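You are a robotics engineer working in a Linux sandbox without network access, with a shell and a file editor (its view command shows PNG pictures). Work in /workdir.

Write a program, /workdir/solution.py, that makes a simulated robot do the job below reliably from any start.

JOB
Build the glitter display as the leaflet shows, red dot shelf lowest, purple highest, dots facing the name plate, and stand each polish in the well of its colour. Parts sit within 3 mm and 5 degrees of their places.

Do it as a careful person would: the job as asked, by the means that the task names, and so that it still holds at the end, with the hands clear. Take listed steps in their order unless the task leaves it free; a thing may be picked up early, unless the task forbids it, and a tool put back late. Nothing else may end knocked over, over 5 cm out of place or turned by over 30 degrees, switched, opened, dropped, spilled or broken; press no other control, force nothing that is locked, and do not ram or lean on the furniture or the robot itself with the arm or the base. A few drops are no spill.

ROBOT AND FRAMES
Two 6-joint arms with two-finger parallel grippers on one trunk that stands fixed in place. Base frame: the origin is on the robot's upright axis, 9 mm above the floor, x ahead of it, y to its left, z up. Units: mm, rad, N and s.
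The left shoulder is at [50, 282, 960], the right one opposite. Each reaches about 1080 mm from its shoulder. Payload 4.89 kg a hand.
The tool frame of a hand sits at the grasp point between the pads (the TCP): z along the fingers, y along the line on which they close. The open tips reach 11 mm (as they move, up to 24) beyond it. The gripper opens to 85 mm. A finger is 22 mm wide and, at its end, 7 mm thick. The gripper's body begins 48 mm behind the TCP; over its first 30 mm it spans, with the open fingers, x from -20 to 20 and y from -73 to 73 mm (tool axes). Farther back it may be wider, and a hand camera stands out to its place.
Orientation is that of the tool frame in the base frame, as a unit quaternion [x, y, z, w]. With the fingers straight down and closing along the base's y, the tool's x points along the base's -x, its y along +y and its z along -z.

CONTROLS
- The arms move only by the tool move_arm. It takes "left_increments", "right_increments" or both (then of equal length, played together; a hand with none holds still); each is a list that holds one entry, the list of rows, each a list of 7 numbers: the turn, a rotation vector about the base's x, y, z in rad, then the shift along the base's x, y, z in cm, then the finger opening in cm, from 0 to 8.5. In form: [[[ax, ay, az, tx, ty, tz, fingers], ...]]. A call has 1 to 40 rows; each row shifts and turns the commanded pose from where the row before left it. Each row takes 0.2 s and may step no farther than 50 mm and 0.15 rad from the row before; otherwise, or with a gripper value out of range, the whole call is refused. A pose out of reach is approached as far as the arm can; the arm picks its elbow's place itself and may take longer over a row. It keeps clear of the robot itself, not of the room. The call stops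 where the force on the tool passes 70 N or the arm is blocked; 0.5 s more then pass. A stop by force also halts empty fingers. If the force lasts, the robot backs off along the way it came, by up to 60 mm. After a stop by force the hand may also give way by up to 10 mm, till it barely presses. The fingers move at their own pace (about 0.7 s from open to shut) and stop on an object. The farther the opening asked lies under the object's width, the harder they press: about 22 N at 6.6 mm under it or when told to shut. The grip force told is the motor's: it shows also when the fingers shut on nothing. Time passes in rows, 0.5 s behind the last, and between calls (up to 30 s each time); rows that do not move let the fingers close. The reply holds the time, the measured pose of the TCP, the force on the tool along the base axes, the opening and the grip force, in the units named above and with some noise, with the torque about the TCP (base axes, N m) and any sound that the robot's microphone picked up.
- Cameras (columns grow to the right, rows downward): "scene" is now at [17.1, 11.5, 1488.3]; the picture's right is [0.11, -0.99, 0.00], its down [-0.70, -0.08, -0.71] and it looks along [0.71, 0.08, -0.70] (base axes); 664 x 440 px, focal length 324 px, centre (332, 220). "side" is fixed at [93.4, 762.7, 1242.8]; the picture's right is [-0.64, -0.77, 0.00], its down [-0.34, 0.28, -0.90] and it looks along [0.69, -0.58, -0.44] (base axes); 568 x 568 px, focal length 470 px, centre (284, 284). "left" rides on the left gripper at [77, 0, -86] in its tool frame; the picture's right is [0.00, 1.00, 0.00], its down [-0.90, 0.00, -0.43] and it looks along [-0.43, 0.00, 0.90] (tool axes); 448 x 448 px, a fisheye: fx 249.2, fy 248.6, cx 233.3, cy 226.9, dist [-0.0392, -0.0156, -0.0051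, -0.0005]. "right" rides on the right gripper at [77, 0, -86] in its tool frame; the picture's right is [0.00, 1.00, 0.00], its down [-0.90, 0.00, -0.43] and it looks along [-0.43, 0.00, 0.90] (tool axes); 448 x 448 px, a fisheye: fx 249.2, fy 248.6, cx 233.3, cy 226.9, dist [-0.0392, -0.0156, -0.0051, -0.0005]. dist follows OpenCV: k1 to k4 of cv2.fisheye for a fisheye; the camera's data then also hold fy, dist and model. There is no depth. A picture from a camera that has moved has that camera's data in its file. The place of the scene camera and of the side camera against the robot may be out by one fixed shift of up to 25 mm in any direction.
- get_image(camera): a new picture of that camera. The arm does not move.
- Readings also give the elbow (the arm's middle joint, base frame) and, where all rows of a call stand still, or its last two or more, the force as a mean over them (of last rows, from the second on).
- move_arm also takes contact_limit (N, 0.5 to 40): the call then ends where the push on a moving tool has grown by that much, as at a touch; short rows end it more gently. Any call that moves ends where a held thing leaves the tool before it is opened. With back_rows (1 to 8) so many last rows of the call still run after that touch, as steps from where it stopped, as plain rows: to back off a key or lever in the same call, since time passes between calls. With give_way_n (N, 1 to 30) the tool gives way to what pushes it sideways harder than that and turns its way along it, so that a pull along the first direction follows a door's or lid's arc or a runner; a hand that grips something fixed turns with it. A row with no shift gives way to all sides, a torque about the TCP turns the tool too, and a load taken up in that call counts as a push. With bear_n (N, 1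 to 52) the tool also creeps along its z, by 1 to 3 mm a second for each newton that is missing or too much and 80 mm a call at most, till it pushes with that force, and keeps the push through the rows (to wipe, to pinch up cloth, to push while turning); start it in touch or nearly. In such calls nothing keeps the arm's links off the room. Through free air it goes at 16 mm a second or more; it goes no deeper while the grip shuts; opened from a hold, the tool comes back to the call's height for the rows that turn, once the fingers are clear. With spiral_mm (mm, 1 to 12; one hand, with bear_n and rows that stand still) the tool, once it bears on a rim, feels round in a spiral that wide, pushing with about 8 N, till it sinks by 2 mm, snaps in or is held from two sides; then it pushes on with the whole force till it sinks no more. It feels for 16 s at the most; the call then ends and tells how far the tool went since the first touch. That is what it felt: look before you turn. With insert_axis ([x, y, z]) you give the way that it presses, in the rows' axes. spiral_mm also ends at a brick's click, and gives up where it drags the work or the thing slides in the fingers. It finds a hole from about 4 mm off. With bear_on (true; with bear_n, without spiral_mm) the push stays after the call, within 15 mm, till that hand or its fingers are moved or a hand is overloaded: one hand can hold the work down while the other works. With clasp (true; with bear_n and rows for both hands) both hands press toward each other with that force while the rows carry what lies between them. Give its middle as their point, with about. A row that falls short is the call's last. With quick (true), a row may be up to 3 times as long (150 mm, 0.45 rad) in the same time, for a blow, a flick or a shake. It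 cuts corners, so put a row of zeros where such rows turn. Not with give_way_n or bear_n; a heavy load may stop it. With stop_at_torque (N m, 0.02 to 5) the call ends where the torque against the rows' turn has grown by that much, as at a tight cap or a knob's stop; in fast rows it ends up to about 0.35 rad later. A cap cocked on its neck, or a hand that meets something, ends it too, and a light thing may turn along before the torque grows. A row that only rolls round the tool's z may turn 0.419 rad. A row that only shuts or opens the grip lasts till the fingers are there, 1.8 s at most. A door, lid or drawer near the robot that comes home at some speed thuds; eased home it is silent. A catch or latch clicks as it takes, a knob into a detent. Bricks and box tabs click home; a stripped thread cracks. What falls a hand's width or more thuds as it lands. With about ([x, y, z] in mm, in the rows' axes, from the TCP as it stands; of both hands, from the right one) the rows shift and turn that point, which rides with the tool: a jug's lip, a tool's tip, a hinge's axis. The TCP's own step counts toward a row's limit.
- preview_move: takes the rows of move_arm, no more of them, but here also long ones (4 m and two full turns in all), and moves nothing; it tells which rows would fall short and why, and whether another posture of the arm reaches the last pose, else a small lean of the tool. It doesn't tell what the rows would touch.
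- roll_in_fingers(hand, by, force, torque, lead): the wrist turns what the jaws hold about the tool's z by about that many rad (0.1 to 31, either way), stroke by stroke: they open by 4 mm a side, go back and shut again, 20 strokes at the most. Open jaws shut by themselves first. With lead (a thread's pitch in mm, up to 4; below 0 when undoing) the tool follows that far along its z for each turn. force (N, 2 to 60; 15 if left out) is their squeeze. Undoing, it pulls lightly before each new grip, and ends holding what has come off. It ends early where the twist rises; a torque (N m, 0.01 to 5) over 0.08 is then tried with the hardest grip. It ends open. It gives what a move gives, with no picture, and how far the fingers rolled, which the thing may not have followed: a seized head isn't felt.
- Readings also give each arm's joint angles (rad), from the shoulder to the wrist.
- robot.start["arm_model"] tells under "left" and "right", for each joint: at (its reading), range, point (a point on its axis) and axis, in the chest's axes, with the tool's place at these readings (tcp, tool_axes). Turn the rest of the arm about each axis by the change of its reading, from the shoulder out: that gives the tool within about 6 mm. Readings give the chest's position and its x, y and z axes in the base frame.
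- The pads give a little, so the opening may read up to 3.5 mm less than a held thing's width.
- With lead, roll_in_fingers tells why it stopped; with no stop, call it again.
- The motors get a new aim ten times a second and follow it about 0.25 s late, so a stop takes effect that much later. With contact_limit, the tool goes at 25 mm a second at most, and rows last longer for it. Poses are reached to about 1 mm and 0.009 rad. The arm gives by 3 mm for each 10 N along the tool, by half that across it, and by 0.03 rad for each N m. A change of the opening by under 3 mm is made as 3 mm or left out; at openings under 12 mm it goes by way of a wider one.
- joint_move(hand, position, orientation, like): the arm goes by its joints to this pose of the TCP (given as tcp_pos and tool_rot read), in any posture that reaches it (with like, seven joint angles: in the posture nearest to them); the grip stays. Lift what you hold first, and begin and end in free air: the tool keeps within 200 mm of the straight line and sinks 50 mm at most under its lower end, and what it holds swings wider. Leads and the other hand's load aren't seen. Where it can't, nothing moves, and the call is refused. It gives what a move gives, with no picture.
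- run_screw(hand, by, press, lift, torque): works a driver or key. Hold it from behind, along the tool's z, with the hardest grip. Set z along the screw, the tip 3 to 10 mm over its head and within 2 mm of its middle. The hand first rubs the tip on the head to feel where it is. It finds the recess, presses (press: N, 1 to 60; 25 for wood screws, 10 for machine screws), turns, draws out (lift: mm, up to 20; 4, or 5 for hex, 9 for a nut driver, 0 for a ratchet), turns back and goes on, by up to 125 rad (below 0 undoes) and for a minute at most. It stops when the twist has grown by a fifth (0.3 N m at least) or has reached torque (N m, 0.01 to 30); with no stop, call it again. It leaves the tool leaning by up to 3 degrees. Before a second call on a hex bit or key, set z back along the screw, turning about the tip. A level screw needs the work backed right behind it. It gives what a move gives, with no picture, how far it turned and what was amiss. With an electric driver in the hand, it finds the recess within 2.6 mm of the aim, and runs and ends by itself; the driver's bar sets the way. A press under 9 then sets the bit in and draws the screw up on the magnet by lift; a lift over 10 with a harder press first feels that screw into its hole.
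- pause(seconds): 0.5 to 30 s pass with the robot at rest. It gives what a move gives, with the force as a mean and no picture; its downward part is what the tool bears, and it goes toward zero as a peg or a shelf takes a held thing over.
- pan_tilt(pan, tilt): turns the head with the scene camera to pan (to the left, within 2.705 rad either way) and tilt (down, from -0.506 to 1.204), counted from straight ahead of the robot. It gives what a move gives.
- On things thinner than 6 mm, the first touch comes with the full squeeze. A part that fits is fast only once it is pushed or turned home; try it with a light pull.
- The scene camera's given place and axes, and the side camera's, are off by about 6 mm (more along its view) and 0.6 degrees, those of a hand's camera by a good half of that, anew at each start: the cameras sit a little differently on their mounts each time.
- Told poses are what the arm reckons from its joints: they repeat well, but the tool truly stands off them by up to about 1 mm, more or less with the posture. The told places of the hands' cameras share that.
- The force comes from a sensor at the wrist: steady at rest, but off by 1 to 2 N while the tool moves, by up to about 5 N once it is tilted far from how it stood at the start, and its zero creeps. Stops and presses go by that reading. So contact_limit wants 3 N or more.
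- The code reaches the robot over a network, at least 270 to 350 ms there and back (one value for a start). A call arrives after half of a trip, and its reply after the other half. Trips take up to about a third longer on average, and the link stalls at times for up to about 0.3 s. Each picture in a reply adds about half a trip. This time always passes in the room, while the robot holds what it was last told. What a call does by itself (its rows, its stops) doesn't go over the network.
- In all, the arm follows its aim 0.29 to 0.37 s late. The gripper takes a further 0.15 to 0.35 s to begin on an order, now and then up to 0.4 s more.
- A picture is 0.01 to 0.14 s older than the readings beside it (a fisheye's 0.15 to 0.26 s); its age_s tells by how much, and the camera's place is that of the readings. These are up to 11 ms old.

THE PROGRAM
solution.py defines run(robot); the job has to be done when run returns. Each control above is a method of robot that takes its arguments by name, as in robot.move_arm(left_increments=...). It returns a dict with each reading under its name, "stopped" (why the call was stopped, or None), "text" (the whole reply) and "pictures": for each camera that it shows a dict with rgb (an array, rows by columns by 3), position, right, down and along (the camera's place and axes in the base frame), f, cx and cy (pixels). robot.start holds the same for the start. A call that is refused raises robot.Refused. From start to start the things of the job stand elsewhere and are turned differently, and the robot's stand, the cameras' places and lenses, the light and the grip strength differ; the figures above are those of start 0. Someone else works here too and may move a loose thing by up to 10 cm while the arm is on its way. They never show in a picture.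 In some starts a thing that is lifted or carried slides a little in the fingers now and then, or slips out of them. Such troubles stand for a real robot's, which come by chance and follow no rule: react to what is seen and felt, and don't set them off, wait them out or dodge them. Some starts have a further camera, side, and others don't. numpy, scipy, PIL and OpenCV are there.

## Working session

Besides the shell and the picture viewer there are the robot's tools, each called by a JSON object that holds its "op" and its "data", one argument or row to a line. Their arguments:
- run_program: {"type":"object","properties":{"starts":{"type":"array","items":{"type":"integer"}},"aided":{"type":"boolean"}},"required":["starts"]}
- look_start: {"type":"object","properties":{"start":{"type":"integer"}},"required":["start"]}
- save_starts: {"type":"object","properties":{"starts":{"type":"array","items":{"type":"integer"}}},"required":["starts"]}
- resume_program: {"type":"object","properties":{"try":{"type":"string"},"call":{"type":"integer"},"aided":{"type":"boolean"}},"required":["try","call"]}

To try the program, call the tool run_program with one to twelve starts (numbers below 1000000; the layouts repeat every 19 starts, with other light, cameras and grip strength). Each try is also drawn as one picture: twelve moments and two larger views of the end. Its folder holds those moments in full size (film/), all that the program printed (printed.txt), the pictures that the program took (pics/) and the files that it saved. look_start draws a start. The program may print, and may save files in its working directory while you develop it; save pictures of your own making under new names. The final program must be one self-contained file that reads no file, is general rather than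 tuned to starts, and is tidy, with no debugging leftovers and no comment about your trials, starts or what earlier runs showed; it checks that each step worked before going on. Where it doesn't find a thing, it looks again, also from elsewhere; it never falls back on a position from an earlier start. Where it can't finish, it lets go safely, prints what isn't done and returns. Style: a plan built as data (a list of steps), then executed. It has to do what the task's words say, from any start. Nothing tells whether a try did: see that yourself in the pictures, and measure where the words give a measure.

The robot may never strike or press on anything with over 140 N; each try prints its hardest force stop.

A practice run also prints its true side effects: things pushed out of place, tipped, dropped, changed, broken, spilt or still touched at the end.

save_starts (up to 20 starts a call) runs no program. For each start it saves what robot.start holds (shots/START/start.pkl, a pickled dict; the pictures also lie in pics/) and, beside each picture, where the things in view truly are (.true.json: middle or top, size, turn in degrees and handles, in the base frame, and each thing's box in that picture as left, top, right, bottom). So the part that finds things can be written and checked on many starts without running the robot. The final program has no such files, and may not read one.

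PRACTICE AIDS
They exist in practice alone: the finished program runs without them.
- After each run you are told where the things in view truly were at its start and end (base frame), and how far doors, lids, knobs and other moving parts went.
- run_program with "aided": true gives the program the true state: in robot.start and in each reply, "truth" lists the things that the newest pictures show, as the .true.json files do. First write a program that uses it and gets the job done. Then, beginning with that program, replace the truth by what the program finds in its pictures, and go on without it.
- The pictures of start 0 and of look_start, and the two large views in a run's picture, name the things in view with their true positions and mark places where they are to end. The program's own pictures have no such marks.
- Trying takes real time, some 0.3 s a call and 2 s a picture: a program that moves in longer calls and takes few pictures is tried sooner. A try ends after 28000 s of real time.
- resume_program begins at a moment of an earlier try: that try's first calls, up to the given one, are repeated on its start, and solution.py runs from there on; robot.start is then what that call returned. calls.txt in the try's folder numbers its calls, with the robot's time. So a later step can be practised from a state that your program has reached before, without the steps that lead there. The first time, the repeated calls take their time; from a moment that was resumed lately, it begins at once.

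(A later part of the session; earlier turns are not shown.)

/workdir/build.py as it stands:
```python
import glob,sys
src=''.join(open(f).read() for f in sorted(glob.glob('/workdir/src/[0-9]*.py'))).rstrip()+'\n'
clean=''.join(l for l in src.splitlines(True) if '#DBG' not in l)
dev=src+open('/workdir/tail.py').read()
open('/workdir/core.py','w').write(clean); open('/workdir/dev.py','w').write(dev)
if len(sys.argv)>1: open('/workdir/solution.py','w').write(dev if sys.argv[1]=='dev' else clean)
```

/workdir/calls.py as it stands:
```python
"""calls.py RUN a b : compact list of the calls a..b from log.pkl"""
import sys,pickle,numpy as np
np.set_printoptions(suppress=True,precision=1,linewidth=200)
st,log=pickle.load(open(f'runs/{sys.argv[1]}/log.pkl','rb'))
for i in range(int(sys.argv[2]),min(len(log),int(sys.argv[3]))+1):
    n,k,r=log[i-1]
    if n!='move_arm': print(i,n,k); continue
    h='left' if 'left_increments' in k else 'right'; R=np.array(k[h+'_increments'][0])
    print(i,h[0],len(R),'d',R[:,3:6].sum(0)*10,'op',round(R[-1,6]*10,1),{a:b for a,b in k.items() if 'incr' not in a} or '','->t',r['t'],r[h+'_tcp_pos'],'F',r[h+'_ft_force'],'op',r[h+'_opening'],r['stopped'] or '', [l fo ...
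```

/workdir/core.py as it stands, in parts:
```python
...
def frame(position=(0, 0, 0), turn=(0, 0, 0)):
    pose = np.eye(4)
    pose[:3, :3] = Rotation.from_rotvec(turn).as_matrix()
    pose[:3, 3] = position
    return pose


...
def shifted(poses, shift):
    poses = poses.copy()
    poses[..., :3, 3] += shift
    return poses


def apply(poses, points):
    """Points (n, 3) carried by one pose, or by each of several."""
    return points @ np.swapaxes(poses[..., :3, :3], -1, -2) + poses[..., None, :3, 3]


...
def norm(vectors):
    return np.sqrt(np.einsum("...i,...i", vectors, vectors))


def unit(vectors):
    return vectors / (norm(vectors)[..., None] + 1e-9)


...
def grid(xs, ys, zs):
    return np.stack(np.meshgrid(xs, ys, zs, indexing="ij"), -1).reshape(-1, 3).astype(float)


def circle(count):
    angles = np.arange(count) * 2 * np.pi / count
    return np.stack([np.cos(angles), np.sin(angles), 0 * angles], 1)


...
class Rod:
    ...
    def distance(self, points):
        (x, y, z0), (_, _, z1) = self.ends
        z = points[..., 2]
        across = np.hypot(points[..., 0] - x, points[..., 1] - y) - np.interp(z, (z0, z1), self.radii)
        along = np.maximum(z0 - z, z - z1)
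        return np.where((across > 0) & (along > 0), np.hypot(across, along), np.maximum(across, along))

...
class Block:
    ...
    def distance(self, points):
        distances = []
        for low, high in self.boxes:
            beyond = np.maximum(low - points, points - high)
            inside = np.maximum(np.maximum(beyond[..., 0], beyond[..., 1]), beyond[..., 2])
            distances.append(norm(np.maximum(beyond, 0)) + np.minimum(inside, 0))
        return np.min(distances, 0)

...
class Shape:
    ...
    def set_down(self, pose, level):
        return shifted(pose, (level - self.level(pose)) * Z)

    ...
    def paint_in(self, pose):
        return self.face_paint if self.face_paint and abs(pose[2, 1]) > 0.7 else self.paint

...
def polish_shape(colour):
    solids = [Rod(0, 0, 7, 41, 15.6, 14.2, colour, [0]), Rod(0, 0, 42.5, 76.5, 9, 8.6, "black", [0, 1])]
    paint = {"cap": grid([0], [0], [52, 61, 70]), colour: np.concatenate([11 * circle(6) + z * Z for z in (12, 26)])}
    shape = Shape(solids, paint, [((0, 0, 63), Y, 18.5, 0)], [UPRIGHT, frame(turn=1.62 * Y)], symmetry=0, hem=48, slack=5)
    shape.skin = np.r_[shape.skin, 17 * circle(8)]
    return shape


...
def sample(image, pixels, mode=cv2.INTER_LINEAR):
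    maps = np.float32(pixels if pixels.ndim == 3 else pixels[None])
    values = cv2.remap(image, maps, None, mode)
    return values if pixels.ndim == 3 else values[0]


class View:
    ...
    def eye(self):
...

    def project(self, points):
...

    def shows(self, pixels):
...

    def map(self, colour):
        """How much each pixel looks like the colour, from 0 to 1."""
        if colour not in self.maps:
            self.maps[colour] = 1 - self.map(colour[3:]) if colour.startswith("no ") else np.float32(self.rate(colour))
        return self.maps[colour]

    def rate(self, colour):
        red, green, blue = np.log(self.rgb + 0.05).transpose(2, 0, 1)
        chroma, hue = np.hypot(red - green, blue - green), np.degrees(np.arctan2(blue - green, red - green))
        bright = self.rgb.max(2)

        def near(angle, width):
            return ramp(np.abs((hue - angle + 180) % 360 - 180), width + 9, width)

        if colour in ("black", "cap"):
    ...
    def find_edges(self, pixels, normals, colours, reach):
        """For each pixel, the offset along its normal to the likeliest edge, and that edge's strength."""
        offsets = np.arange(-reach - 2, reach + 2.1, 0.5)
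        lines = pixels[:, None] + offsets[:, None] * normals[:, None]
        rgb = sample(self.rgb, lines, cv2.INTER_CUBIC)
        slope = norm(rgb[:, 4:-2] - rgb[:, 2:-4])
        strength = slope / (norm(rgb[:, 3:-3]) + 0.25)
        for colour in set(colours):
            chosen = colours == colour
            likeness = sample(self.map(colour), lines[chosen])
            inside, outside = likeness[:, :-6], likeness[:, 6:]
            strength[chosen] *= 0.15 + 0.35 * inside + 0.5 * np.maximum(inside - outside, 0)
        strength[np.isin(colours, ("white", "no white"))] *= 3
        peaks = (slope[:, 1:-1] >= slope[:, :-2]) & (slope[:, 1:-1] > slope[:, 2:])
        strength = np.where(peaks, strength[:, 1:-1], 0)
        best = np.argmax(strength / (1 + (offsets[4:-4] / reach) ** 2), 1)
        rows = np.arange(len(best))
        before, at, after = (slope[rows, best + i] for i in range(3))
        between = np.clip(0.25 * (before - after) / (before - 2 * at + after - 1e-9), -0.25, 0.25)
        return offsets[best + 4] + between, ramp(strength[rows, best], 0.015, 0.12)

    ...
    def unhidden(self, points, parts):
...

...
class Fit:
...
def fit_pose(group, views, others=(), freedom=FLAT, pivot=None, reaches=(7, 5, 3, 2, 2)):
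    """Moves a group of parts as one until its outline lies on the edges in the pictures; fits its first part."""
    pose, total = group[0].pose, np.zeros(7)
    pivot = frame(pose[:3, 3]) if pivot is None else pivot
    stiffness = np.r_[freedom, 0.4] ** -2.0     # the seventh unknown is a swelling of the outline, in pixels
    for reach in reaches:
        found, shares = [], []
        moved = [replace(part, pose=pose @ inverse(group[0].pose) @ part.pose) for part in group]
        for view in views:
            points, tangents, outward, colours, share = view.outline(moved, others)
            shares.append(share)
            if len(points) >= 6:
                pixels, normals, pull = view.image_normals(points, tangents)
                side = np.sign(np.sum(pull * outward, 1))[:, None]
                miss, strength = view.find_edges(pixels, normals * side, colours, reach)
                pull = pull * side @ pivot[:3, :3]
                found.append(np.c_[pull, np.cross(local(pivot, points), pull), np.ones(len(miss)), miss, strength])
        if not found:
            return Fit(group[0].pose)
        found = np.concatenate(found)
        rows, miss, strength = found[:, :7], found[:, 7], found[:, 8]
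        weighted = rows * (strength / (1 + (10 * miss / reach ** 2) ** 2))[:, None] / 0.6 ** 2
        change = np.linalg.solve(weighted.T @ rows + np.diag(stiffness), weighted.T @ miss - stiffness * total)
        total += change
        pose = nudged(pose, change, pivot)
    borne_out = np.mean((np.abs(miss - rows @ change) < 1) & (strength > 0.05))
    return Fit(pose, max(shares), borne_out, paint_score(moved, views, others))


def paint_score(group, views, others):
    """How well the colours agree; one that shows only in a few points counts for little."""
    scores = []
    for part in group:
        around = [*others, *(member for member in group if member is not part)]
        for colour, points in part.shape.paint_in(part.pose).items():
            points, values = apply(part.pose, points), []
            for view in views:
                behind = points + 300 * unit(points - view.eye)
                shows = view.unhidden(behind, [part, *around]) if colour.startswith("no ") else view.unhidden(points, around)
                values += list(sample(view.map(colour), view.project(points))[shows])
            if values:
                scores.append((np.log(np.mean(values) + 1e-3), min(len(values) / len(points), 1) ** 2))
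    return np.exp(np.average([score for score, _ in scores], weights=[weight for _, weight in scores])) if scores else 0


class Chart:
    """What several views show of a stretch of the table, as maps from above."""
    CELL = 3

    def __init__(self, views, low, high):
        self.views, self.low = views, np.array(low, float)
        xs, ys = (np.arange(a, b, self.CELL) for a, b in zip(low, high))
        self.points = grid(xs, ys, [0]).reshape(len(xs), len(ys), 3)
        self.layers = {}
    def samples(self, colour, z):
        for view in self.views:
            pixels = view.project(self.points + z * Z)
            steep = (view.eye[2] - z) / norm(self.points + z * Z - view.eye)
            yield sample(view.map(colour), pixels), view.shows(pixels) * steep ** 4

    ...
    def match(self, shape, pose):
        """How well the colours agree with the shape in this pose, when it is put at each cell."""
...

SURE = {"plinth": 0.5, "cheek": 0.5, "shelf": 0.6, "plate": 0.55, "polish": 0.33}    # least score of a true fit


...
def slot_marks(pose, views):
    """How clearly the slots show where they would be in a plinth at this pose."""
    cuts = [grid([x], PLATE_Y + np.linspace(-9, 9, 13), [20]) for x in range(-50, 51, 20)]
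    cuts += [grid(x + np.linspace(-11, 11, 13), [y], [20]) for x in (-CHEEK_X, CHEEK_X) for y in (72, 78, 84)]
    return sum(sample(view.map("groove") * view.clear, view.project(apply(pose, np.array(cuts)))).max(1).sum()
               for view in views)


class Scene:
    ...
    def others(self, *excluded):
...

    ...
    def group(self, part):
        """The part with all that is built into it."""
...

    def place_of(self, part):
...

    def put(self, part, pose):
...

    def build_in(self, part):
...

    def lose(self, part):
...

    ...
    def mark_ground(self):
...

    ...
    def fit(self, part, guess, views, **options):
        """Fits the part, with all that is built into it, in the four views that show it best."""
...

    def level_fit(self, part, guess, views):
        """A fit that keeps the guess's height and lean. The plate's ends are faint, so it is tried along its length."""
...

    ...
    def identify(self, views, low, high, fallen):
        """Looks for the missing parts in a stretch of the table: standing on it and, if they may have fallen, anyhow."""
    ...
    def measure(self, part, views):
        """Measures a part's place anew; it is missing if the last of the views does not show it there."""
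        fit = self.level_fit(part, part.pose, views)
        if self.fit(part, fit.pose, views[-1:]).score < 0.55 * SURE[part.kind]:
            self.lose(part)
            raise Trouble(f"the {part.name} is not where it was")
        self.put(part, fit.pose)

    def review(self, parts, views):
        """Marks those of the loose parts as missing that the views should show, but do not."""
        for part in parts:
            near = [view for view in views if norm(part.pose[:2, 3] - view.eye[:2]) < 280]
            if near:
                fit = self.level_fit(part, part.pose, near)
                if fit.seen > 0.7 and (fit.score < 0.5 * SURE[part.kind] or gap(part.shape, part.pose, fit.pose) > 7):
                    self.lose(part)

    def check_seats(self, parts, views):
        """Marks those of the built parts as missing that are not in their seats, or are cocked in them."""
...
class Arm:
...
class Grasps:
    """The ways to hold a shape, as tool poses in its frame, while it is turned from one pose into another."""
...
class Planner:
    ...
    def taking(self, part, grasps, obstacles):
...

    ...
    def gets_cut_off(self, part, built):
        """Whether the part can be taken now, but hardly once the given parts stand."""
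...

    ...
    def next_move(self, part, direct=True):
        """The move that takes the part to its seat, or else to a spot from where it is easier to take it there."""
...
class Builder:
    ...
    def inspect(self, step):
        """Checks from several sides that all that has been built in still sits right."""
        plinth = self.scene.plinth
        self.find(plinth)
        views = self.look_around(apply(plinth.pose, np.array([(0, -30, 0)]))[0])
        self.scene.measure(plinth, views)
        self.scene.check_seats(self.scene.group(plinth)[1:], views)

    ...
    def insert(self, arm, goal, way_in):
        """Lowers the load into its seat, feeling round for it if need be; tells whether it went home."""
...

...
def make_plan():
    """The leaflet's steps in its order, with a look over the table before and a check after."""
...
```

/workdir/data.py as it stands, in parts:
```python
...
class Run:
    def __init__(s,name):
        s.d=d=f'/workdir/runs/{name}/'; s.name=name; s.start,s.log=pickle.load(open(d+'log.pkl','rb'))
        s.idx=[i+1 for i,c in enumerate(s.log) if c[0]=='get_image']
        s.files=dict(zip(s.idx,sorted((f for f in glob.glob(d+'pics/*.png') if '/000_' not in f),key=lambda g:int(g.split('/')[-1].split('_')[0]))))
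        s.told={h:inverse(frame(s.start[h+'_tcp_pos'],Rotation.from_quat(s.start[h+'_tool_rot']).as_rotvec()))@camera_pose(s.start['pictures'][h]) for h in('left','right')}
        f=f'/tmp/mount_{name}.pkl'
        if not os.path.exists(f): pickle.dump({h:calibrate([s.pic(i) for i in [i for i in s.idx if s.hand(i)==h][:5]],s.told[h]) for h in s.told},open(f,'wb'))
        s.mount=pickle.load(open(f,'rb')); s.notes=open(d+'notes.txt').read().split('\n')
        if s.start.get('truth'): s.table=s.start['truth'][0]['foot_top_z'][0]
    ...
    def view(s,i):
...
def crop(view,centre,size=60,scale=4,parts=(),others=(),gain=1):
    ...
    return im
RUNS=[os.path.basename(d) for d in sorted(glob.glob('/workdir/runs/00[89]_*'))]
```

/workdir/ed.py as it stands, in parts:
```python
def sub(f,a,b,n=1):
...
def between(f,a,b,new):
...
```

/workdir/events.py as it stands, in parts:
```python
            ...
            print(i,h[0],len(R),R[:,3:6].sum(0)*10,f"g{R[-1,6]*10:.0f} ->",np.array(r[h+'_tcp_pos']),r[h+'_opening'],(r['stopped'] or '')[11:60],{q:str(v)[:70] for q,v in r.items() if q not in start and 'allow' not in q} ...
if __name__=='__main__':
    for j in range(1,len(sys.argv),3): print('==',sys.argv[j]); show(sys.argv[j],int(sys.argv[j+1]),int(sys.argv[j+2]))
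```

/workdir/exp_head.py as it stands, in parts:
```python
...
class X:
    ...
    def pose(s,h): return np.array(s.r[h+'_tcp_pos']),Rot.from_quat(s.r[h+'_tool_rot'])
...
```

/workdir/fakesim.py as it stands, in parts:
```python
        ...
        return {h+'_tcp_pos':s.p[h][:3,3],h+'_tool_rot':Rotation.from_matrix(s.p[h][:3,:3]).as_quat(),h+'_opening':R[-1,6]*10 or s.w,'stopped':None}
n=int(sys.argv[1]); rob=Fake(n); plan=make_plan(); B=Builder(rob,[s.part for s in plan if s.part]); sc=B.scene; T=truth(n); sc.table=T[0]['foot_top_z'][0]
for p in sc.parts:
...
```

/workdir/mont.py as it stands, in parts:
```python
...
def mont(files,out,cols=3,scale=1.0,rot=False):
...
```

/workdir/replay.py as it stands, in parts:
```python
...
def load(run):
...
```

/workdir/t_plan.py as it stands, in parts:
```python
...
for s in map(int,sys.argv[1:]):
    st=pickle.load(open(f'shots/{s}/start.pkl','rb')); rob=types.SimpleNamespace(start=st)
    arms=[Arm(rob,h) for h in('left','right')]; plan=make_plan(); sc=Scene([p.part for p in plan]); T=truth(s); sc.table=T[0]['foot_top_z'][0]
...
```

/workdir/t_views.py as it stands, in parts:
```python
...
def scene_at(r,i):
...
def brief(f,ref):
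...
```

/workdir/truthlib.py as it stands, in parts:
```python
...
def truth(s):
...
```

View /workdir/pics/a.png

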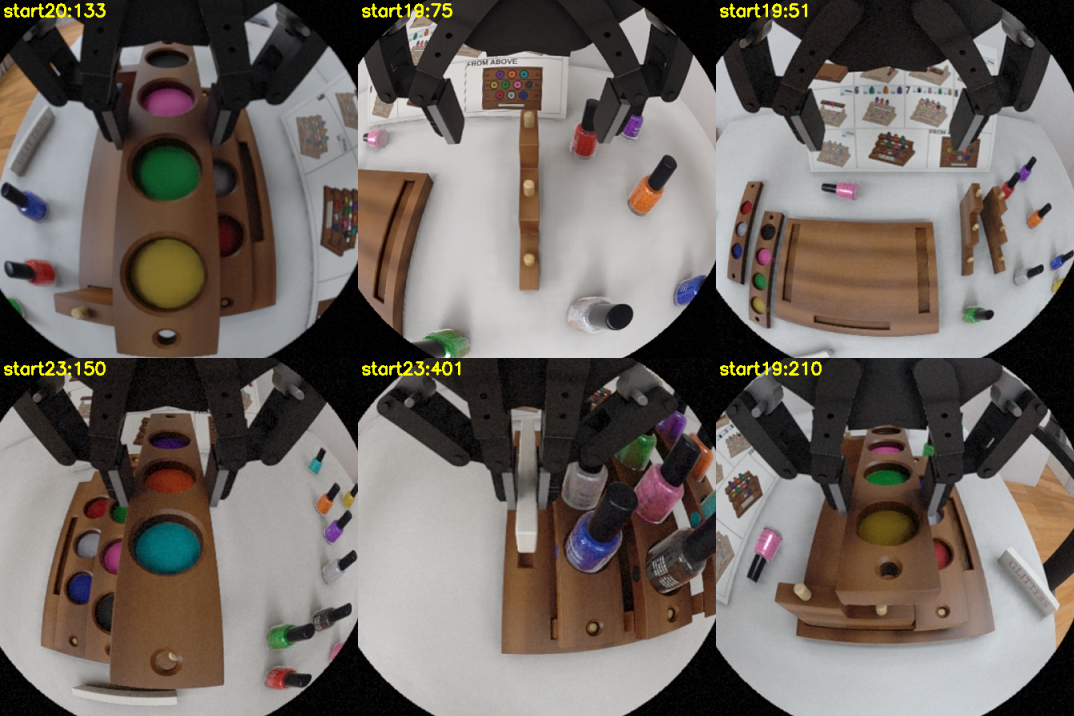

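```bash
cd /workdir && awk '$1>=126 && $1<=182' runs/010_start19/notes.txt | grep -v -E "last|LOST|^Try" | cut -c1-150; awk '$1>=208 && $1<=219' runs/010_start19/notes.txt | grep -v -E "last|^Try"| cut -c1-150; echo; grep -E "gold polish" runs/010_start23/notes.txt | grep -v last | cut -c1-150; python3 calls.py 010_start23 274 288
```

```text
126 grip right cheek 15.9
127 hand right cheek seen 0.75 e 0.81 p 1.00 d[1.0 -0.1 1.1][-0.1 -0.6 0.2] T[-0.8 -0.1 -0.1] y0.1
129 hand right cheek seen 0.74 e 0.77 p 0.91 d[0.1 -0.0 1.0][-0.0 0.5 -0.0] T[-0.1 -0.4 -0.1] y0.1
129 cmp plinth seen 0.23 e 0.90 p 1.00 d[-1.0 -0.8 0.0][-0.0 0.0 0.3] T[-2.7 -0.1 1.3] y0.2
130 insert right cheek 6.3 [0.5 -0.1] F[[1.4, -2.0, -0.7]]
131 spiral right cheek -2.0 [-1.7 -0.9] F[[-2.3, -3.2, 9.4]]
138 cmp plinth seen 0.55 e 0.55 p 1.00 d[-1.1 -0.5 -0.0][0.0 -0.0 -0.5] T[-4.8 -0.6 1.3] y-0.4
138 seated right cheek seen 0.92 e 0.62 p 1.00 d[-0.3 -0.1 0.1][-0.0 0.0 0.4] T[-0.5 0.1 -2.0] y0.0 tilt3
138 cocked right cheek 0.69
138 UNSEATED right cheek 0.63 0.62 0.69
146 ident right cheek seen 0.85 e 0.77 p 1.00 d[0.0 0.0 15.9][-2.4 2.4 -89.9] T[-1.3 0.1 -0.3] y0.1 tilt3
146 refound right cheek True False
146 MOVE right cheek left lean 12 roll -0.3>-0.0 at [0.0 10.0 36.0] cost 4.4 final False goal [720.0 -120.0 734.3]
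151 cmp right cheek seen 0.96 e 0.88 p 1.00 d[0.0 -0.6 0.0][-0.0 0.0 -0.1] T[-1.3 -0.5 -0.3] y-0.0 tilt3
154 grip right cheek 15.9
163 cmp right cheek seen 1.00 e 0.96 p 1.00 d[0.2 0.1 0.0][-0.0 -0.0 0.0] T[-0.8 -0.9 1.9] y0.0
163 MOVE right cheek left lean 12 roll -0.0>-0.3 at [0.0 10.0 36.0] cost 0.2 final True goal [859.8 0.3 748.3]
167 cmp right cheek seen 1.00 e 0.95 p 1.00 d[0.2 0.2 0.0][0.0 -0.0 -0.0] T[-0.6 -0.6 1.9] y0.0
170 grip right cheek 15.9
171 hand right cheek seen 0.55 e 0.93 p 0.98 d[-0.2 -0.0 1.2][-0.0 -1.5 0.1] T[-0.3 -0.7 0.5] y0.1
173 hand right cheek seen 0.59 e 0.78 p 0.86 d[0.2 -0.2 2.1][0.0 1.4 0.2] T[0.1 -0.8 -1.3] y-0.4
173 SLID right cheek 4.0
173 cmp plinth seen 0.37 e 0.98 p 1.00 d[3.8 -0.2 0.0][-0.0 0.0 0.6] T[-1.0 -0.9 1.3] y0.2
174 insert right cheek 4.7 [0.5 -0.7] F[[0.9, -0.5, -1.2]]
175 spiral right cheek -2.9 [0.8 -1.3] F[[1.1, 0.1, 0.2]]
182 cmp plinth seen 0.70 e 0.79 p 1.00 d[-0.0 -0.7 0.0][0.0 0.0 0.0] T[-1.1 -1.6 1.3] y0.2
182 seated right cheek seen 0.94 e 0.79 p 1.00 d[0.1 -0.1 -0.3][0.0 0.0 -0.1] T[-1.2 -0.6 1.6] y0.1
182 cocked right cheek 0.50
182 MOVE red dot shelf left lean 0 roll 0.1>-1.8 at [0.0 0.0 13.5] cost 2.0 final True goal [814.2 112.3 770.3]
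208 hand gold dot shelf seen 0.73 e 0.93 p 0.96 d[-0.6 -0.2 1.9][-0.0 -0.3 -0.4] T[0.4 -0.4 -0.1] y-0.5
210 hand gold dot shelf seen 0.81 e 0.75 p 0.73 d[-0.3 0.0 0.5][-0.0 3.8 0.1] T[-0.6 -0.7 0.0] y0.3 tilt4
210 SLID gold dot shelf 12.8
210 cmp plinth seen 0.47 e 0.69 p 0.99 d[0.4 1.3 0.0][-0.0 0.0 0.1] T[-0.1 -0.2 1.3] y0.3
211 insert gold dot shelf -0.5 [0.1 -0.1] F[[0.9, -0.2, -0.1]]
218 cmp plinth seen 0.96 e 0.83 p 0.97 d[-0.0 0.0 0.0][-0.0 0.0 -0.1] T[-0.2 -0.2 1.3] y0.2
218 seated gold dot shelf seen 0.99 e 0.83 p 0.95 d[0.1 0.2 -0.4][0.0 -0.0 -0.0] T[-0.8 0.0 0.9] y0.2
218 cocked gold dot shelf 0.57
218 MOVE purple dot shelf left lean 12 roll 0.7>1.4 at [-15.0 0.0 15.5] cost 3.9 final True goal [915.1 114.0 826.3]

268 MOVE gold polish right lean 30 roll 0.1>-0.6 at [-0.0 -0.0 63.0] cost 1.6 final True goal [955.8 25.1 812.1]
273 cmp gold polish seen 1.00 e 0.84 p 0.93 d[-0.2 -0.1 0.0][0.0 -0.0 -0.0] T[0.4 0.4 1.5]
276 grip gold polish 18.7
277 hand gold polish seen 0.72 e 0.92 p 1.00 d[0.8 -0.1 -1.0][-0.1 -1.6 0.2] T[-0.1 0.2 2.1]
279 hand gold polish seen 0.53 e 0.22 p 0.60 d[2.1 -1.1 0.3][0.1 -1.1 -0.2] T[-3.4 0.4 17.9] tilt6
280 insert gold polish 25.0 [0.2 -0.2] F[[0.6, 2.0, 1.2]]
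282 hand gold polish seen 0.50 e 0.26 p 0.59 d[2.0 -0.9 0.0][0.1 0.1 -0.2] T[-4.0 0.0 17.3] tilt6
283 insert gold polish 24.9 [0.4 0.5] F[[-0.3, 1.3, 0.9]]
Trying to seat the gold polish: it would not go into its seat
297 ident gold polish seen 1.00 e 0.71 p 0.78 d[0.0 0.0 0.0][0.0 -0.0 -0.0] T[0.4 0.3 1.5]
297 refound gold polish True False
297 MOVE gold polish right lean 30 roll 1.5>2.6 at [0.0 -0.0 63.0] cost 2.1 final True goal [957.0 24.6 812.1]
301 cmp gold polish seen 1.00 e 0.66 p 0.77 d[-0.5 -0.2 0.0][0.0 0.0 -0.0] T[-0.1 0.1 1.5]
304 grip gold polish 18.7
305 hand gold polish seen 0.53 e 0.69 p 0.45 d[-1.5 0.1 0.6][0.1 -1.9 0.2] T[-1.0 -1.7 0.1] tilt1
Trying to seat the gold polish: it slipped out of the fingers
318 ident gold polish seen 1.00 e 0.73 p 0.83 d[0.0 0.0 0.0][0.0 -0.0 -0.0] T[0.0 0.3 1.5]
318 refound gold polish True False
318 MOVE gold polish right lean 30 roll 0.1>-0.6 at [-0.0 -0.0 63.0] cost 3.1 final True goal [957.0 24.6 812.1]
322 cmp gold polish seen 1.00 e 0.86 p 0.95 d[-0.2 -0.2 0.0][0.0 -0.0 -0.0] T[-0.2 0.1 1.5]
325 grip gold polish 18.7
326 hand gold polish seen 0.72 e 0.90 p 1.00 d[0.5 -0.1 -1.2][-0.1 -1.6 0.1] T[-0.4 -0.1 2.2]
328 hand gold polish seen 0.54 e 0.68 p 1.00 d[-0.4 0.2 1.5][0.1 0.9 -0.1] T[0.1 0.7 0.9]
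329 insert gold polish -0.5 [-0.1 0.2] F[[-0.2, 2.6, 0.8]]
336 seated gold polish seen 0.78 e 0.80 p 0.84 d[-0.2 0.1 -0.2][-0.0 -0.0 -0.0] T[-0.1 -0.2 1.9]
336 cocked gold polish 0.41
418 seated gold polish seen 0.78 e 0.67 p 0.79 d[-0.4 0.3 -0.4][-0.0 -0.0 -0.0] T[-0.9 0.1 1.6]
418 cocked gold polish 0.38
274 r 1 d [0. 0. 0.] op 30.5  ->t 716.8 [915.5, -450.7, 861.3] F [-2.6, -1.1, -0.7] op 30.8  
275 r 6 d [  0.6  -0.1 -45. ] op 30.5 {'contact_limit': 6} ->t 719.8 [916.2, -450.7, 815.6] F [-1.6, -1.0, -1.0] op 30.8  
276 r 1 d [0. 0. 0.] op 0.0  ->t 721.6 [916.2, -450.6, 815.6] F [-1.7, -1.1, -0.8] op 18.7  
277 get_image {'camera': 'right'}
278 r 24 d [ 35.6 470.9 115. ] op 0.0  ->t 728.2 [952.0, 20.2, 931.3] F [0.0, 1.2, 0.0] op 18.3  
279 get_image {'camera': 'right'}
280 r 11 d [  0.7  -0.8 -49.1] op 0.0 {'contact_limit': 5} ->t 731.5 [952.9, 19.2, 911.2] F [0.6, 2.0, 1.2] op 18.3 stopped in row 5 (right hand): the force on the tool changed by as much as was asked; the commanded pose now lies on the row's line, as far along as the tool got 
281 r 4 d [-0.2  0.2 20. ] op 0.0  ->t 733.4 [951.8, 19.2, 930.9] F [0.3, 2.0, 0.4] op 18.3  
282 get_image {'camera': 'right'}
283 r 11 d [  1.    0.4 -48.7] op 0.0 {'contact_limit': 5} ->t 736.8 [953.2, 20.1, 911.1] F [-0.3, 1.3, 0.9] op 18.3 stopped in row 5 (right hand): the force on the tool changed by as much as was asked; the commanded pose now lies on the row's line, as far along as the tool got 
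284 r 4 d [-0.4 -0.6 20.1] op 0.0  ->t 738.6 [953.0, 19.2, 930.8] F [-0.1, 1.5, -0.6] op 18.3  
285 r 24 d [ -36.9 -470.1  -95.2] op 0.0  ->t 744.6 [915.5, -451.3, 835.4] F [-2.0, -1.0, -1.9] op 18.3  
286 r 7 d [  0.6   0.4 -24.8] op 0.0 {'contact_limit': 4} ->t 746.0 [915.6, -451.8, 833.5] F [-2.0, -0.4, 0.2] op 18.3 stopped in row 3 (right hand): the force on the tool changed by as much as was asked; the commanded pose now lies on the row's line, as far along as the tool got 
287 r 1 d [0. 0. 0.] op 27.3  ->t 747.7 [916.3, -451.3, 833.4] F [-1.8, -0.8, -1.3] op 27.7  
288 r 4 d [ 0.  0. 45.] op 27.3  ->t 749.6 [916.1, -451.1, 878.4] F [-1.6, -1.2, -1.8] op 27.7  
```

```bash
cd /workdir && grep -h -B2 -A4 SLID runs/010_start{23,37}/notes.txt | cut -c1-140; cat > stat10.py <<'E'
import re,sys,glob,numpy as np
from collections import defaultdict
S=defaultdict(list)
for f in sorted(glob.glob(f'runs/{sys.argv[1]}_*/notes.txt')):
    for l in open(f):
        m=re.match(r'(\d+) (insert|spiral) ([a-z ]+) (-?[\d.]+) \[(.*?)\]',l)
        if m: S[m[2],m[3].split()[-1]].append((float(m[4]),np.hypot(*map(float,m[5].split())),f[14:-10]+':'+m[1]))
        m=re.match(r'(\d+) (last|hand|seated) ([a-z ]+) seen (\S+) e (\S+) p (\S+)',l)
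        if m and float(m[6])>0: S[m[2],m[3].split()[-1]].append((round(float(m[5])*(float(m[6]) if m[2]!='hand' else 1),2),0,f[14:-10]+':'+m[1]+m[3][:3]))
for k,v in sorted(S.items()):
    a=np.array([x[0] for x in v]); v.sort()
    print(k,len(a),np.percentile(a,[0,5,25,50,75,95,100]).round(2).tolist(),[(x[0],round(x[1]),x[2]) for x in v[-3:]] if k[0]=='spiral' else [(x[0],x[2]) for x in v[:3]] if k[0]!='insert' else '')
E
python3 stat10.py 010
```

```text
148 hand purple dot shelf seen 0.81 e 0.85 p 0.22 d[0.2 -0.2 1.6][-0.1 -0.4 0.1]
150 hand purple dot shelf seen 0.88 e 0.73 p 0.73 d[0.6 0.1 1.3][0.0 3.4 -0.1]
150 SLID purple dot shelf 9.8
150 cmp plinth seen 0.38 e 0.78 p 1.00 d[-0.4 -0.5 0.0][0.0 -0.0 -0.2] T[-1.5 -0.6 1.5] y-0.1
151 insert purple dot shelf 0.6 [0.7 0.2] F[[0.0, -0.4, 1.0]]
158 cmp plinth seen 0.99 e 0.79 p 0.98 d[0.4 0.1 0.0][0.0 0.0 0.3] T[-1.2 -0.5 1.5] y0.1
158 last plinth seen 0.99 e 0.84 p 1.00 d[0.0 0.2 -1.5][0.0 0.0 0.0] T[-1.1 -0.4 0.1] y0.1
--
399 hand name plate seen 0.78 e 1.00 p 0.56 d[-1.4 -0.4 0.8][-0.0 0.7 -0.0] T[-0.8 0.1 0.2] y-0.2
401 hand name plate seen 0.78 e 0.82 p 0.14 d[2.7 0.3 -1.5][-0.1 -5.5 0.0] T[-1.0 1.2 3.7] y0.2
401 SLID name plate 10.4
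401 cmp plinth seen 0.52 e 0.60 p 0.69 d[0.4 -0.3 0.0][0.0 -0.0 -0.2] T[-1.1 -0.6 1.6] y-0.1
402 insert name plate 9.4 [0.9 1.0] F[[-0.6, 2.0, 0.2]]
403 spiral name plate 1.3 [-1.6 2.0] F[[0.4, -0.4, 1.4]]
410 cmp plinth seen 0.80 e 0.65 p 0.85 d[0.1 0.6 0.0][0.0 -0.0 0.1] T[-1.0 0.0 1.6] y0.0
--
403 hand name plate seen 0.71 e 1.00 p 0.69 d[-1.1 -0.1 -0.6][-0.0 1.2 0.3] T[-0.3 -0.5 0.3] y-0.3
405 hand name plate seen 0.67 e 0.90 p 0.15 d[1.5 0.2 -1.2][-0.1 -2.6 -0.1] T[-1.1 -0.6 3.0] y0.1
405 SLID name plate 5.4
405 cmp plinth seen 0.50 e 0.63 p 0.75 d[0.2 -0.1 0.0][-0.0 0.0 0.1] T[-0.5 -0.5 0.1] y0.1
406 insert name plate 11.2 [-0.1 0.0] F[[1.1, 0.3, -0.7]]
407 spiral name plate 0.8 [-1.3 0.3] F[[0.1, 0.7, 2.0]]
414 cmp plinth seen 0.80 e 0.66 p 0.87 d[-0.1 -0.3 0.0][0.0 0.0 -0.2] T[-0.6 -0.8 0.1] y-0.0
('hand', 'cheek') 46 [0.59, 0.66, 0.74, 0.85, 0.91, 0.98, 0.99] [(0.59, '33:59rig'), (0.63, '20:57lef'), (0.66, '37:76rig')]
('hand', 'plate') 22 [0.79, 0.79, 0.87, 0.94, 1.0, 1.0, 1.0] [(0.79, '19:431nam'), (0.79, '27:314nam'), (0.79, '34:316nam')]
('hand', 'polish') 222 [0.22, 0.39, 0.58, 0.7, 0.79, 0.91, 1.0] [(0.22, '23:279gol'), (0.26, '23:282gol'), (0.32, '20:495red')]
('hand', 'shelf') 79 [0.61, 0.67, 0.78, 0.83, 0.87, 0.92, 0.95] [(0.61, '23:96red'), (0.63, '20:271gol'), (0.64, '20:115red')]
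('insert', 'cheek') 23 [-0.3, -0.2, 0.05, 6.1, 7.0, 8.07, 8.3] 
('insert', 'plate') 11 [-0.1, -0.1, -0.0, 6.2, 7.4, 10.3, 11.2] 
('insert', 'polish') 111 [-1.0, -0.8, -0.6, -0.5, -0.4, -0.1, 25.0] 
('insert', 'shelf') 33 [-0.5, -0.34, -0.2, 0.0, 0.2, 11.04, 11.6] 
('last', 'cheek') 35 [0.09, 0.52, 0.88, 0.93, 0.97, 0.99, 0.99] [(0.09, '29:413lef'), (0.3, '36:361lef'), (0.62, '29:34lef')]
('last', 'plate') 11 [0.73, 0.76, 0.88, 0.97, 0.98, 1.0, 1.0] [(0.73, '20:508nam'), (0.79, '32:328nam'), (0.83, '19:427nam')]
('last', 'plinth') 187 [0.47, 0.53, 0.65, 0.73, 0.8, 0.89, 0.94] [(0.47, '20:430pli'), (0.5, '20:503pli'), (0.5, '33:323pli')]
('last', 'polish') 118 [0.19, 0.35, 0.47, 0.66, 0.78, 0.9, 0.95] [(0.19, '23:340nav'), (0.2, '20:435nav'), (0.2, '20:489red')]
('last', 'shelf') 52 [0.0, 0.72, 0.86, 0.9, 0.92, 0.94, 0.98] [(0.0, '20:97red'), (0.0, '37:133gol'), (0.59, '32:129pur')]
('seated', 'cheek') 23 [0.62, 0.74, 0.8, 0.82, 0.84, 0.88, 0.9] [(0.62, '19:138rig'), (0.74, '20:66lef'), (0.74, '23:49lef')]
('seated', 'plate') 22 [0.59, 0.6, 0.76, 0.84, 0.9, 0.95, 1.0] [(0.59, '33:323nam'), (0.6, '20:523nam'), (0.61, '36:332nam')]
('seated', 'polish') 218 [0.31, 0.37, 0.48, 0.58, 0.67, 0.82, 0.89] [(0.31, '33:331gre'), (0.33, '20:485sil'), (0.33, '33:331sil')]
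('seated', 'shelf') 66 [0.55, 0.64, 0.72, 0.77, 0.81, 0.88, 0.91] [(0.55, '34:334gol'), (0.59, '20:531gol'), (0.59, '29:338gol')]
('spiral', 'cheek') 16 [-2.9, -2.82, -2.12, -0.75, -0.5, -0.12, 0.1] [(-0.4, 2, '37:78'), (-0.2, 1, '32:61'), (0.1, 2, '36:61')]
('spiral', 'plate') 6 [-0.2, -0.18, -0.08, 0.4, 0.8, 1.18, 1.3] [(0.8, 1, '37:407'), (0.8, 2, '29:323'), (1.3, 3, '23:403')]
('spiral', 'shelf') 4 [-0.6, -0.58, -0.52, -0.5, -0.38, -0.08, 0.0] [(-0.5, 2, '26:81'), (-0.5, 3, '20:273'), (-0.0, 2, '23:98')]
```

```bash
cd /workdir && sed -i 's/if s.hand(i)==h\]\[:5\]/if s.hand(i)==h][:5 if name<"010" else 7]/; s#runs/00\[89\]_\*#runs/010_*#; s/RUNS=\[os.path.basename(d) for d in sorted(glob.glob(\(.*\)))\]/RUNS=[os.path.basename(d) for d in sorted(glob.glob(\1)) if os.path.exists(d+"\/log.pkl")]/' data.py && cat > t_low.py <<'E'
from t_views import *
from mont import mont
ims=[]
for a in sys.argv[1:]:
    n,i,w=a.split(':'); r=Run(n if '_' in n else '010_start'+n); i=int(i); sc,st=scene_at(r,i); p=[p for p in sc.parts if p.name.startswith(w) and (p.kind=='polish' or ' ' in w)][0]; v=r.view(i)
    f=sc.fit(p,p.pose,[v]); q=replace(p,pose=f.pose)
    print(a,brief(f,p.pose),{c:round(float(sample(v.map(c),v.project(apply(f.pose,pts))).mean()),2) for c,pts in p.shape.paint.items()},[np.median(sample(v.rgb,v.project(apply(f.pose,pts))),0).astype(float).round(2).tolist() for c,pts in p.shape.paint.items()])
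    ims.append(crop(v,apply(f.pose,np.array([[0,0,35.]]))[0],80,2.2 if 0 else 2,[q],sc.others(p)))
mont(ims,'pics/a.png',4,1)
E
grep -h -E "(last|seated) [a-z]+ polish" runs/010_start*/notes.txt | awk '{s=$8*$10; k=$2" "$3; n[k]++; t[k]+=s; if(!(k in m)||s<m[k])m[k]=s} END{for(k in n) printf "%s %.2f %.2f; ", k, t[k]/n[k], m[k]}'; echo; python3 t_low.py 23:340:navy 20:435:navy 20:489:red 20:485:silver
```

```text
seated gold 0.67 0.53; seated black 0.56 0.41; seated orange 0.59 0.42; seated green 0.49 0.31; last orange 0.67 0.46; last navy 0.48 0.19; last pink 0.70 0.37; last red 0.58 0.20; seated purple 0.73 0.60; last purple 0.72 0.39; last teal 0.71 0.30; seated pink 0.61 0.48; seated navy 0.45 0.35; seated teal 0.71 0.53; seated red 0.59 0.45; last gold 0.74 0.37; last black 0.51 0.33; seated silver 0.41 0.33; last green 0.58 0.40; last silver 0.61 0.35; 
23:340:navy s1.00 e0.27 p0.64 [ 0.9  0.9 -0.7][ 0. -0. -0.] {'cap': 0.9, 'navy': 0.48} [[0.02, 0.03, 0.05], [0.25, 0.27, 0.56]]
20:435:navy s1.00 e0.33 p0.70 [ 0.6 -0.1 -0.7][-0.  0. -0.] {'cap': 0.95, 'navy': 0.48} [[0.12, 0.13, 0.16], [0.33, 0.36, 0.59]]
20:489:red s1.00 e0.23 p0.70 [ 1.5 -0.4 -0.8][-0. -0. -0.] {'cap': 0.88, 'red': 0.53} [[0.02, 0.02, 0.04], [0.62, 0.19, 0.19]]
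20:485:silver s0.78 e0.67 p0.53 [-0.7 -2.1  0.1][-0. -0. -0.] {'cap': 1.0, 'silver': 0.28} [[0.03, 0.03, 0.04], [0.36, 0.31, 0.32]]
```

View /workdir/pics/a.png

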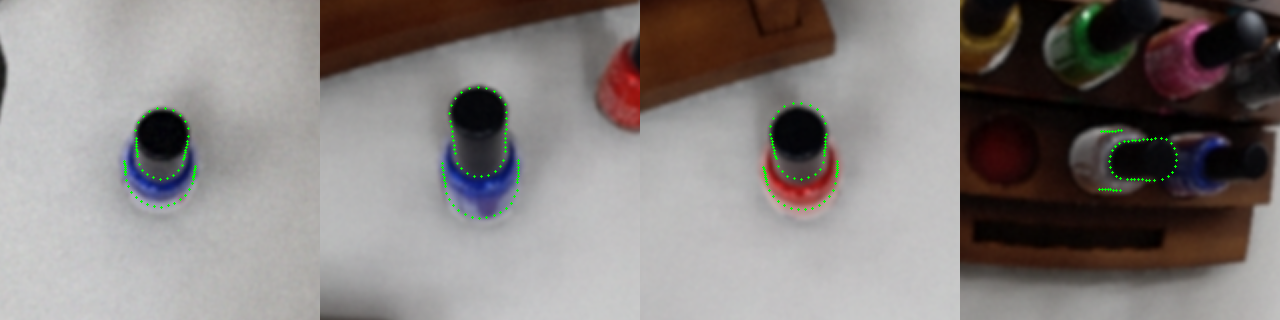

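```bash
cd /workdir && cat > /tmp/t.py <<'E'
import sys; sys.path.insert(0,'/workdir')
from t_views import *
from mont import mont
r=Run('010_start19'); sc,_=scene_at(r,51); p=[p for p in sc.parts if p.name=='pink polish'][0]; views=[r.view(j) for j in r.idx if 43<j<=51]
sc.lose(p); sc.parts=[q for q in sc.parts if q.found or q is p]; sc.identify(views,p.pose[:2,3]-150,p.pose[:2,3]+150,True); ims=[]
for i in (51,73,75):
    v=r.view(i); print({c:(sample(v.map(c),v.project(apply(p.pose,pts))).astype(float).round(1).tolist(),v.shows(v.project(apply(p.pose,pts))).sum()) for c,pts in p.shape.paint.items()})
    rgb=sample(v.rgb,v.project(apply(p.pose,p.shape.paint['pink']))); l=np.log(rgb+.05); print(np.degrees(np.arctan2(l[:,2]-l[:,1],l[:,0]-l[:,1])).round(),(100*np.hypot(l[:,2]-l[:,1],l[:,0]-l[:,1])).round())
    ims.append(crop(v,apply(p.pose,np.array([[0,0,35.]]))[0],50,3,[p],sc.others(p)))
mont(ims,'/workdir/pics/a.png',4,1)
E
python3 /tmp/t.py
```

```text
0 ident pink polish seen 1.00 e 0.13 p 0.17 d[0.0 0.0 0.0][0.0 0.0 0.0]
0 ident pink polish seen 1.00 e 0.84 p 0.73 d[0.0 0.0 17.0][-63.1 76.3 60.1]
{'cap': ([0.2, 0.1, 0.4], np.int64(3)), 'pink': ([0.9, 1.0, 1.0, 1.0, 1.0, 0.9, 1.0, 1.0, 1.0, 1.0, 1.0, 1.0], np.int64(12))}
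[27. 28. 29. 28. 27. 27. 29. 29. 30. 29. 26. 28.] [57. 83. 65. 89. 81. 63. 71. 88. 73. 82. 72. 84.]
{'cap': ([0.0, 0.0, 0.1], np.int64(3)), 'pink': ([0.0, 0.0, 1.0, 1.0, 0.0, 0.0, 0.2, 1.0, 0.3, 1.0, 1.0, 0.0], np.int64(12))}
[23. 25. 28. 28. 24. 25. 26. 27. 39. 28. 27. 26.] [23. 30. 65. 68. 27. 22. 34. 77. 37. 71. 69. 29.]
{'cap': ([0.0, 0.0, 0.0], np.int64(3)), 'pink': ([0.0, 0.0, 0.0, 0.1, 0.0, 0.0, 0.0, 0.9, 0.0, 1.0, 0.1, 0.0], np.int64(12))}
[25. 23. 28. 26. 23. 24. 22. 26. 43. 28. 26. 23.] [21. 28. 30. 33. 28. 23. 30. 58. 16. 61. 33. 29.]
```

View /workdir/pics/a.png

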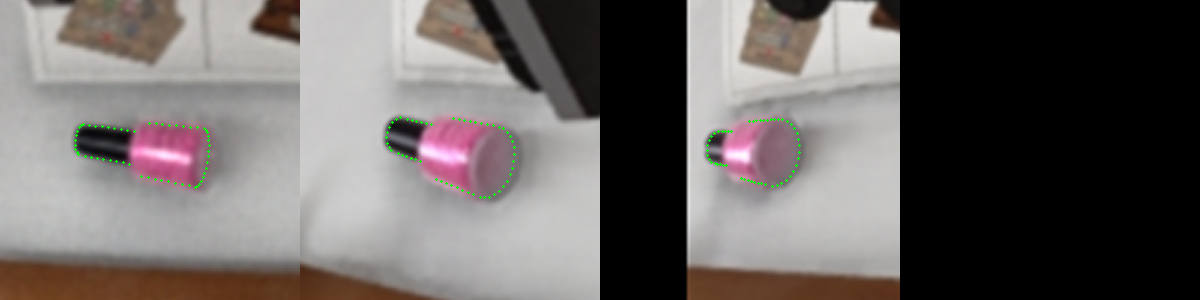

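```bash
cd /workdir && python3 - <<'E'
from ed import *
sub('src/2_shapes.py','''    paint = {"cap": grid([0], [0], [52, 61, 70]), colour: np.concatenate([11 * circle(6) + z * Z for z in (12, 26)])}''',
'''    paint = {"cap": np.r_[5 * circle(3) + 56 * Z, -5 * circle(3) + 69 * Z],
             colour: np.r_[11 * circle(6) + 12 * Z, 11 * circle(6) + 26 * Z]}''')
between('src/4_vision.py','    def map(self, colour):','    def rate','''    def likeness(self, colour, pixels):
        """How much each of the pixels looks like the colour, from 0 to 1."""
        if colour.startswith("no "):
            return 1 - self.likeness(colour[3:], pixels)
        if colour not in self.maps:
            self.maps[colour] = np.uint8(255 * self.rate(colour))
        return sample(self.maps[colour], pixels) / np.float32(255)

''')
sub('src/4_vision.py','sample(self.map(colour), lines[chosen])','self.likeness(colour, lines[chosen])')
sub('src/4_vision.py','yield sample(view.map(colour), pixels),','yield view.likeness(colour, pixels),')
sub('src/4_vision.py','''    return Fit(pose, max(shares), borne_out, paint_score(moved, views, others))
''','''    paints = [paint_score(part, views, [*others, *(member for member in moved if member is not part)]) for part in moved]
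    return Fit(pose, max(shares), borne_out, np.mean([paint for paint in paints if paint is not None] or [0]))
''')
between('src/4_vision.py','def paint_score','class Chart','''def paint_score(part, views, others):
    """How well the part's colours agree, if any are in view; one that shows only in a few points counts for little."""
    scores, weights = [], []
    for colour, points in part.shape.paint_in(part.pose).items():
        points, values = apply(part.pose, points), []
        for view in views:
            behind = points + 300 * unit(points - view.eye)
            shows = view.unhidden(behind, [part, *others]) if colour.startswith("no ") else view.unhidden(points, others)
            values += list(view.likeness(colour, view.project(points))[shows])
        if values:
            scores.append(np.log(np.mean(values) + 1e-3))
            weights.append(min(len(values) / len(points), 1) ** 2)
    return np.exp(np.average(scores, weights=weights)) if scores else None


''')
sub('src/5_scene.py','''    return sum(sample(view.map("groove") * view.clear, view.project(apply(pose, np.array(cuts)))).max(1).sum()
               for view in views)
''','''    lines = [(view, view.project(apply(pose, np.array(cuts)))) for view in views]
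    return sum((view.likeness("groove", pixels) * view.shows(pixels)).max(1).sum() for view, pixels in lines)
''')
sub('src/5_scene.py','''SURE = {"plinth": 0.5, "cheek": 0.5, "shelf": 0.6, "plate": 0.55, "polish": 0.33}    # least score of a true fit
''','''# The least score of a fit by which a part is recognised, and by which it is taken to be still in its place.
SURE = {"plinth": 0.5, "cheek": 0.5, "shelf": 0.6, "plate": 0.55, "polish": 0.33}
LIKELY = {"plinth": 0.28, "cheek": 0.3, "shelf": 0.33, "plate": 0.28, "polish": 0.11}
''')
sub('src/5_scene.py','0.55 * SURE[part.kind]','LIKELY[part.kind]')
sub('src/5_scene.py','0.5 * SURE[part.kind]','LIKELY[part.kind]',2)
sub('src/5_scene.py','''            near = [view for view in views if norm(part.pose[:2, 3] - view.eye[:2]) < 280]
            if near:
                fit = self.level_fit(part, part.pose, near)''','''            steep = [view for view in views if unit(view.eye - part.pose[:3, 3])[2] > 0.72]
            if steep:
                fit = self.level_fit(part, part.pose, steep)''')
sub('src/8_job.py','''        """Checks from several sides that all that has been built in still sits right."""''','''        """Checks from several sides that the polishes, and so the shelves under them, and the plate still sit right."""''')
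sub('src/8_job.py','self.scene.check_seats(self.scene.group(plinth)[1:], views)','self.scene.check_seats([part for part in self.parts if part.built and part.kind in ("polish", "plate")], views)')
sub('t_low.py','sample(v.map(c),v.project(apply(f.pose,pts)))','v.likeness(c,v.project(apply(f.pose,pts)))')
E
cat > mc.py <<'E'
"""mc.py KIND seed n : how often can a dropped part be brought to its seat?"""
import sys,pickle,time,types
from core import *
from truthlib import truth
np.set_printoptions(suppress=True,precision=0,linewidth=200)
def setup(s):
    st=pickle.load(open(f'shots/{s}/start.pkl','rb')); rob=types.SimpleNamespace(start=st)
    arms=[Arm(rob,h) for h in('left','right')]; parts=[p.part for p in make_plan() if p.part]; sc=Scene(parts); T=truth(s); sc.table=T[0]['foot_top_z'][0]
    for p in sc.parts:
        tt=[t for t in T if {'polish':p.name.split()[0]+' glitter','cheek':'cheek'}.get(p.kind,p.name) in t['name']]
        if tt: t=tt[0]; T.remove(t); sc.put(p,frame([*t['centre'][:2],sc.table],np.radians(t['yaw'])*Z))
    sc.mark_ground(); return sc,parts,Planner(arms,sc)
def case(kind,seed):
    rng=np.random.default_rng(seed); s=int(rng.integers(19)); sc,parts,pl=setup(s)
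    k=rng.choice([i for i,p in enumerate(parts) if p.kind==kind and p.found]); p=parts[k]
    if not pl.gets_cut_off(p,[replace(q,pose=sc.place_of(q)) for q in parts[:k]]):
        for q in parts[:k]: sc.build_in(q)
    mid=p.shape.skin.mean(0)
    for _ in range(300):
        rest=p.shape.rests[-1 if kind!='cheek' else rng.integers(1,3)]
        P=shifted(p.pose,np.r_[rng.normal(0,45 if kind=='polish' else 30,2),0])@frame(turn=(rng.uniform(0,6.3) if kind=='polish' else rng.normal(0,.2))*Z)@rest@frame(-mid)
        q=replace(p,pose=p.shape.set_down(P,sc.table))
        if all(o.distance(apply(q.pose,q.shape.skin)).min()>0 and q.distance(apply(o.pose,o.shape.skin)).min()>0 for o in sc.others(p)): break
    p.pose=q.pose; return s,sc,pl,p
if __name__=='__main__':
  ok=0;t0=time.time();N=int(sys.argv[3]);L=[]
  for seed in range(int(sys.argv[2]),int(sys.argv[2])+N):
    s,sc,pl,p=case(sys.argv[1],seed); d=min(norm((p.pose[:3,3]-a.root)[:2]) for a in pl.arms)
    try:
        for i in range(7):
            m=pl.next_move(p); sc.put(m.part,m.goal)
            if m.final: ok+=1; L.append(i+1); break
        else: print(seed,'endless')
    except Trouble:
        g=Grasps(p.shape,p.pose,p.pose); f=lambda o:np.isfinite(pl.taking(p,g,o)[0].min())
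        print(seed,'L',s,'move',i,round(d),'reach' if not f([replace(sc.plinth,pose=frame())]) else 'display' if not f(sc.group(sc.plinth)) else 'crowd' if not f(sc.others(p)) else 'onward',end=' | ',flush=True)
  print('ok',ok,'of',N,np.bincount(L),round(time.time()-t0),'s')
E
python3 build.py dev; export OMP_NUM_THREADS=1; (timeout 550 python3 mc.py polish 0 70 > /tmp/a.txt 2>&1 & (timeout 270 python3 mc.py cheek 0 25; timeout 270 python3 mc.py plate 0 15) > /tmp/b.txt 2>&1; wait); cat /tmp/a.txt /tmp/b.txt
```

```text
8 L 13 move 0 927 reach | 25 L 9 move 0 941 display | 35 L 1 move 0 1008 reach | 43 L 9 move 0 808 crowd | 62 L 8 move 0 984 reach | 66 L 17 move 0 999 reach | 67 L 14 move 0 1056 reach | ok 63 of 70 [ 0  0 47 16] 527 s
2 L 15 move 0 900 crowd | 3 L 15 move 0 974 reach | 8 L 13 move 0 901 reach | 11 L 2 move 0 869 crowd | 12 L 11 move 0 1018 reach | 13 L 17 move 0 907 reach | 16 L 10 move 0 833 onward | 18 L 16 move 0 877 crowd | 19 L 11 move 0 960 reach | 20 L 16 move 0 933 crowd | 22 L 14 move 0 886 crowd | 23 L 0 move 0 870 reach | 24 L 7 move 0 862 onward | ok 12 of 25 [0 0 8 4] 42 s
```

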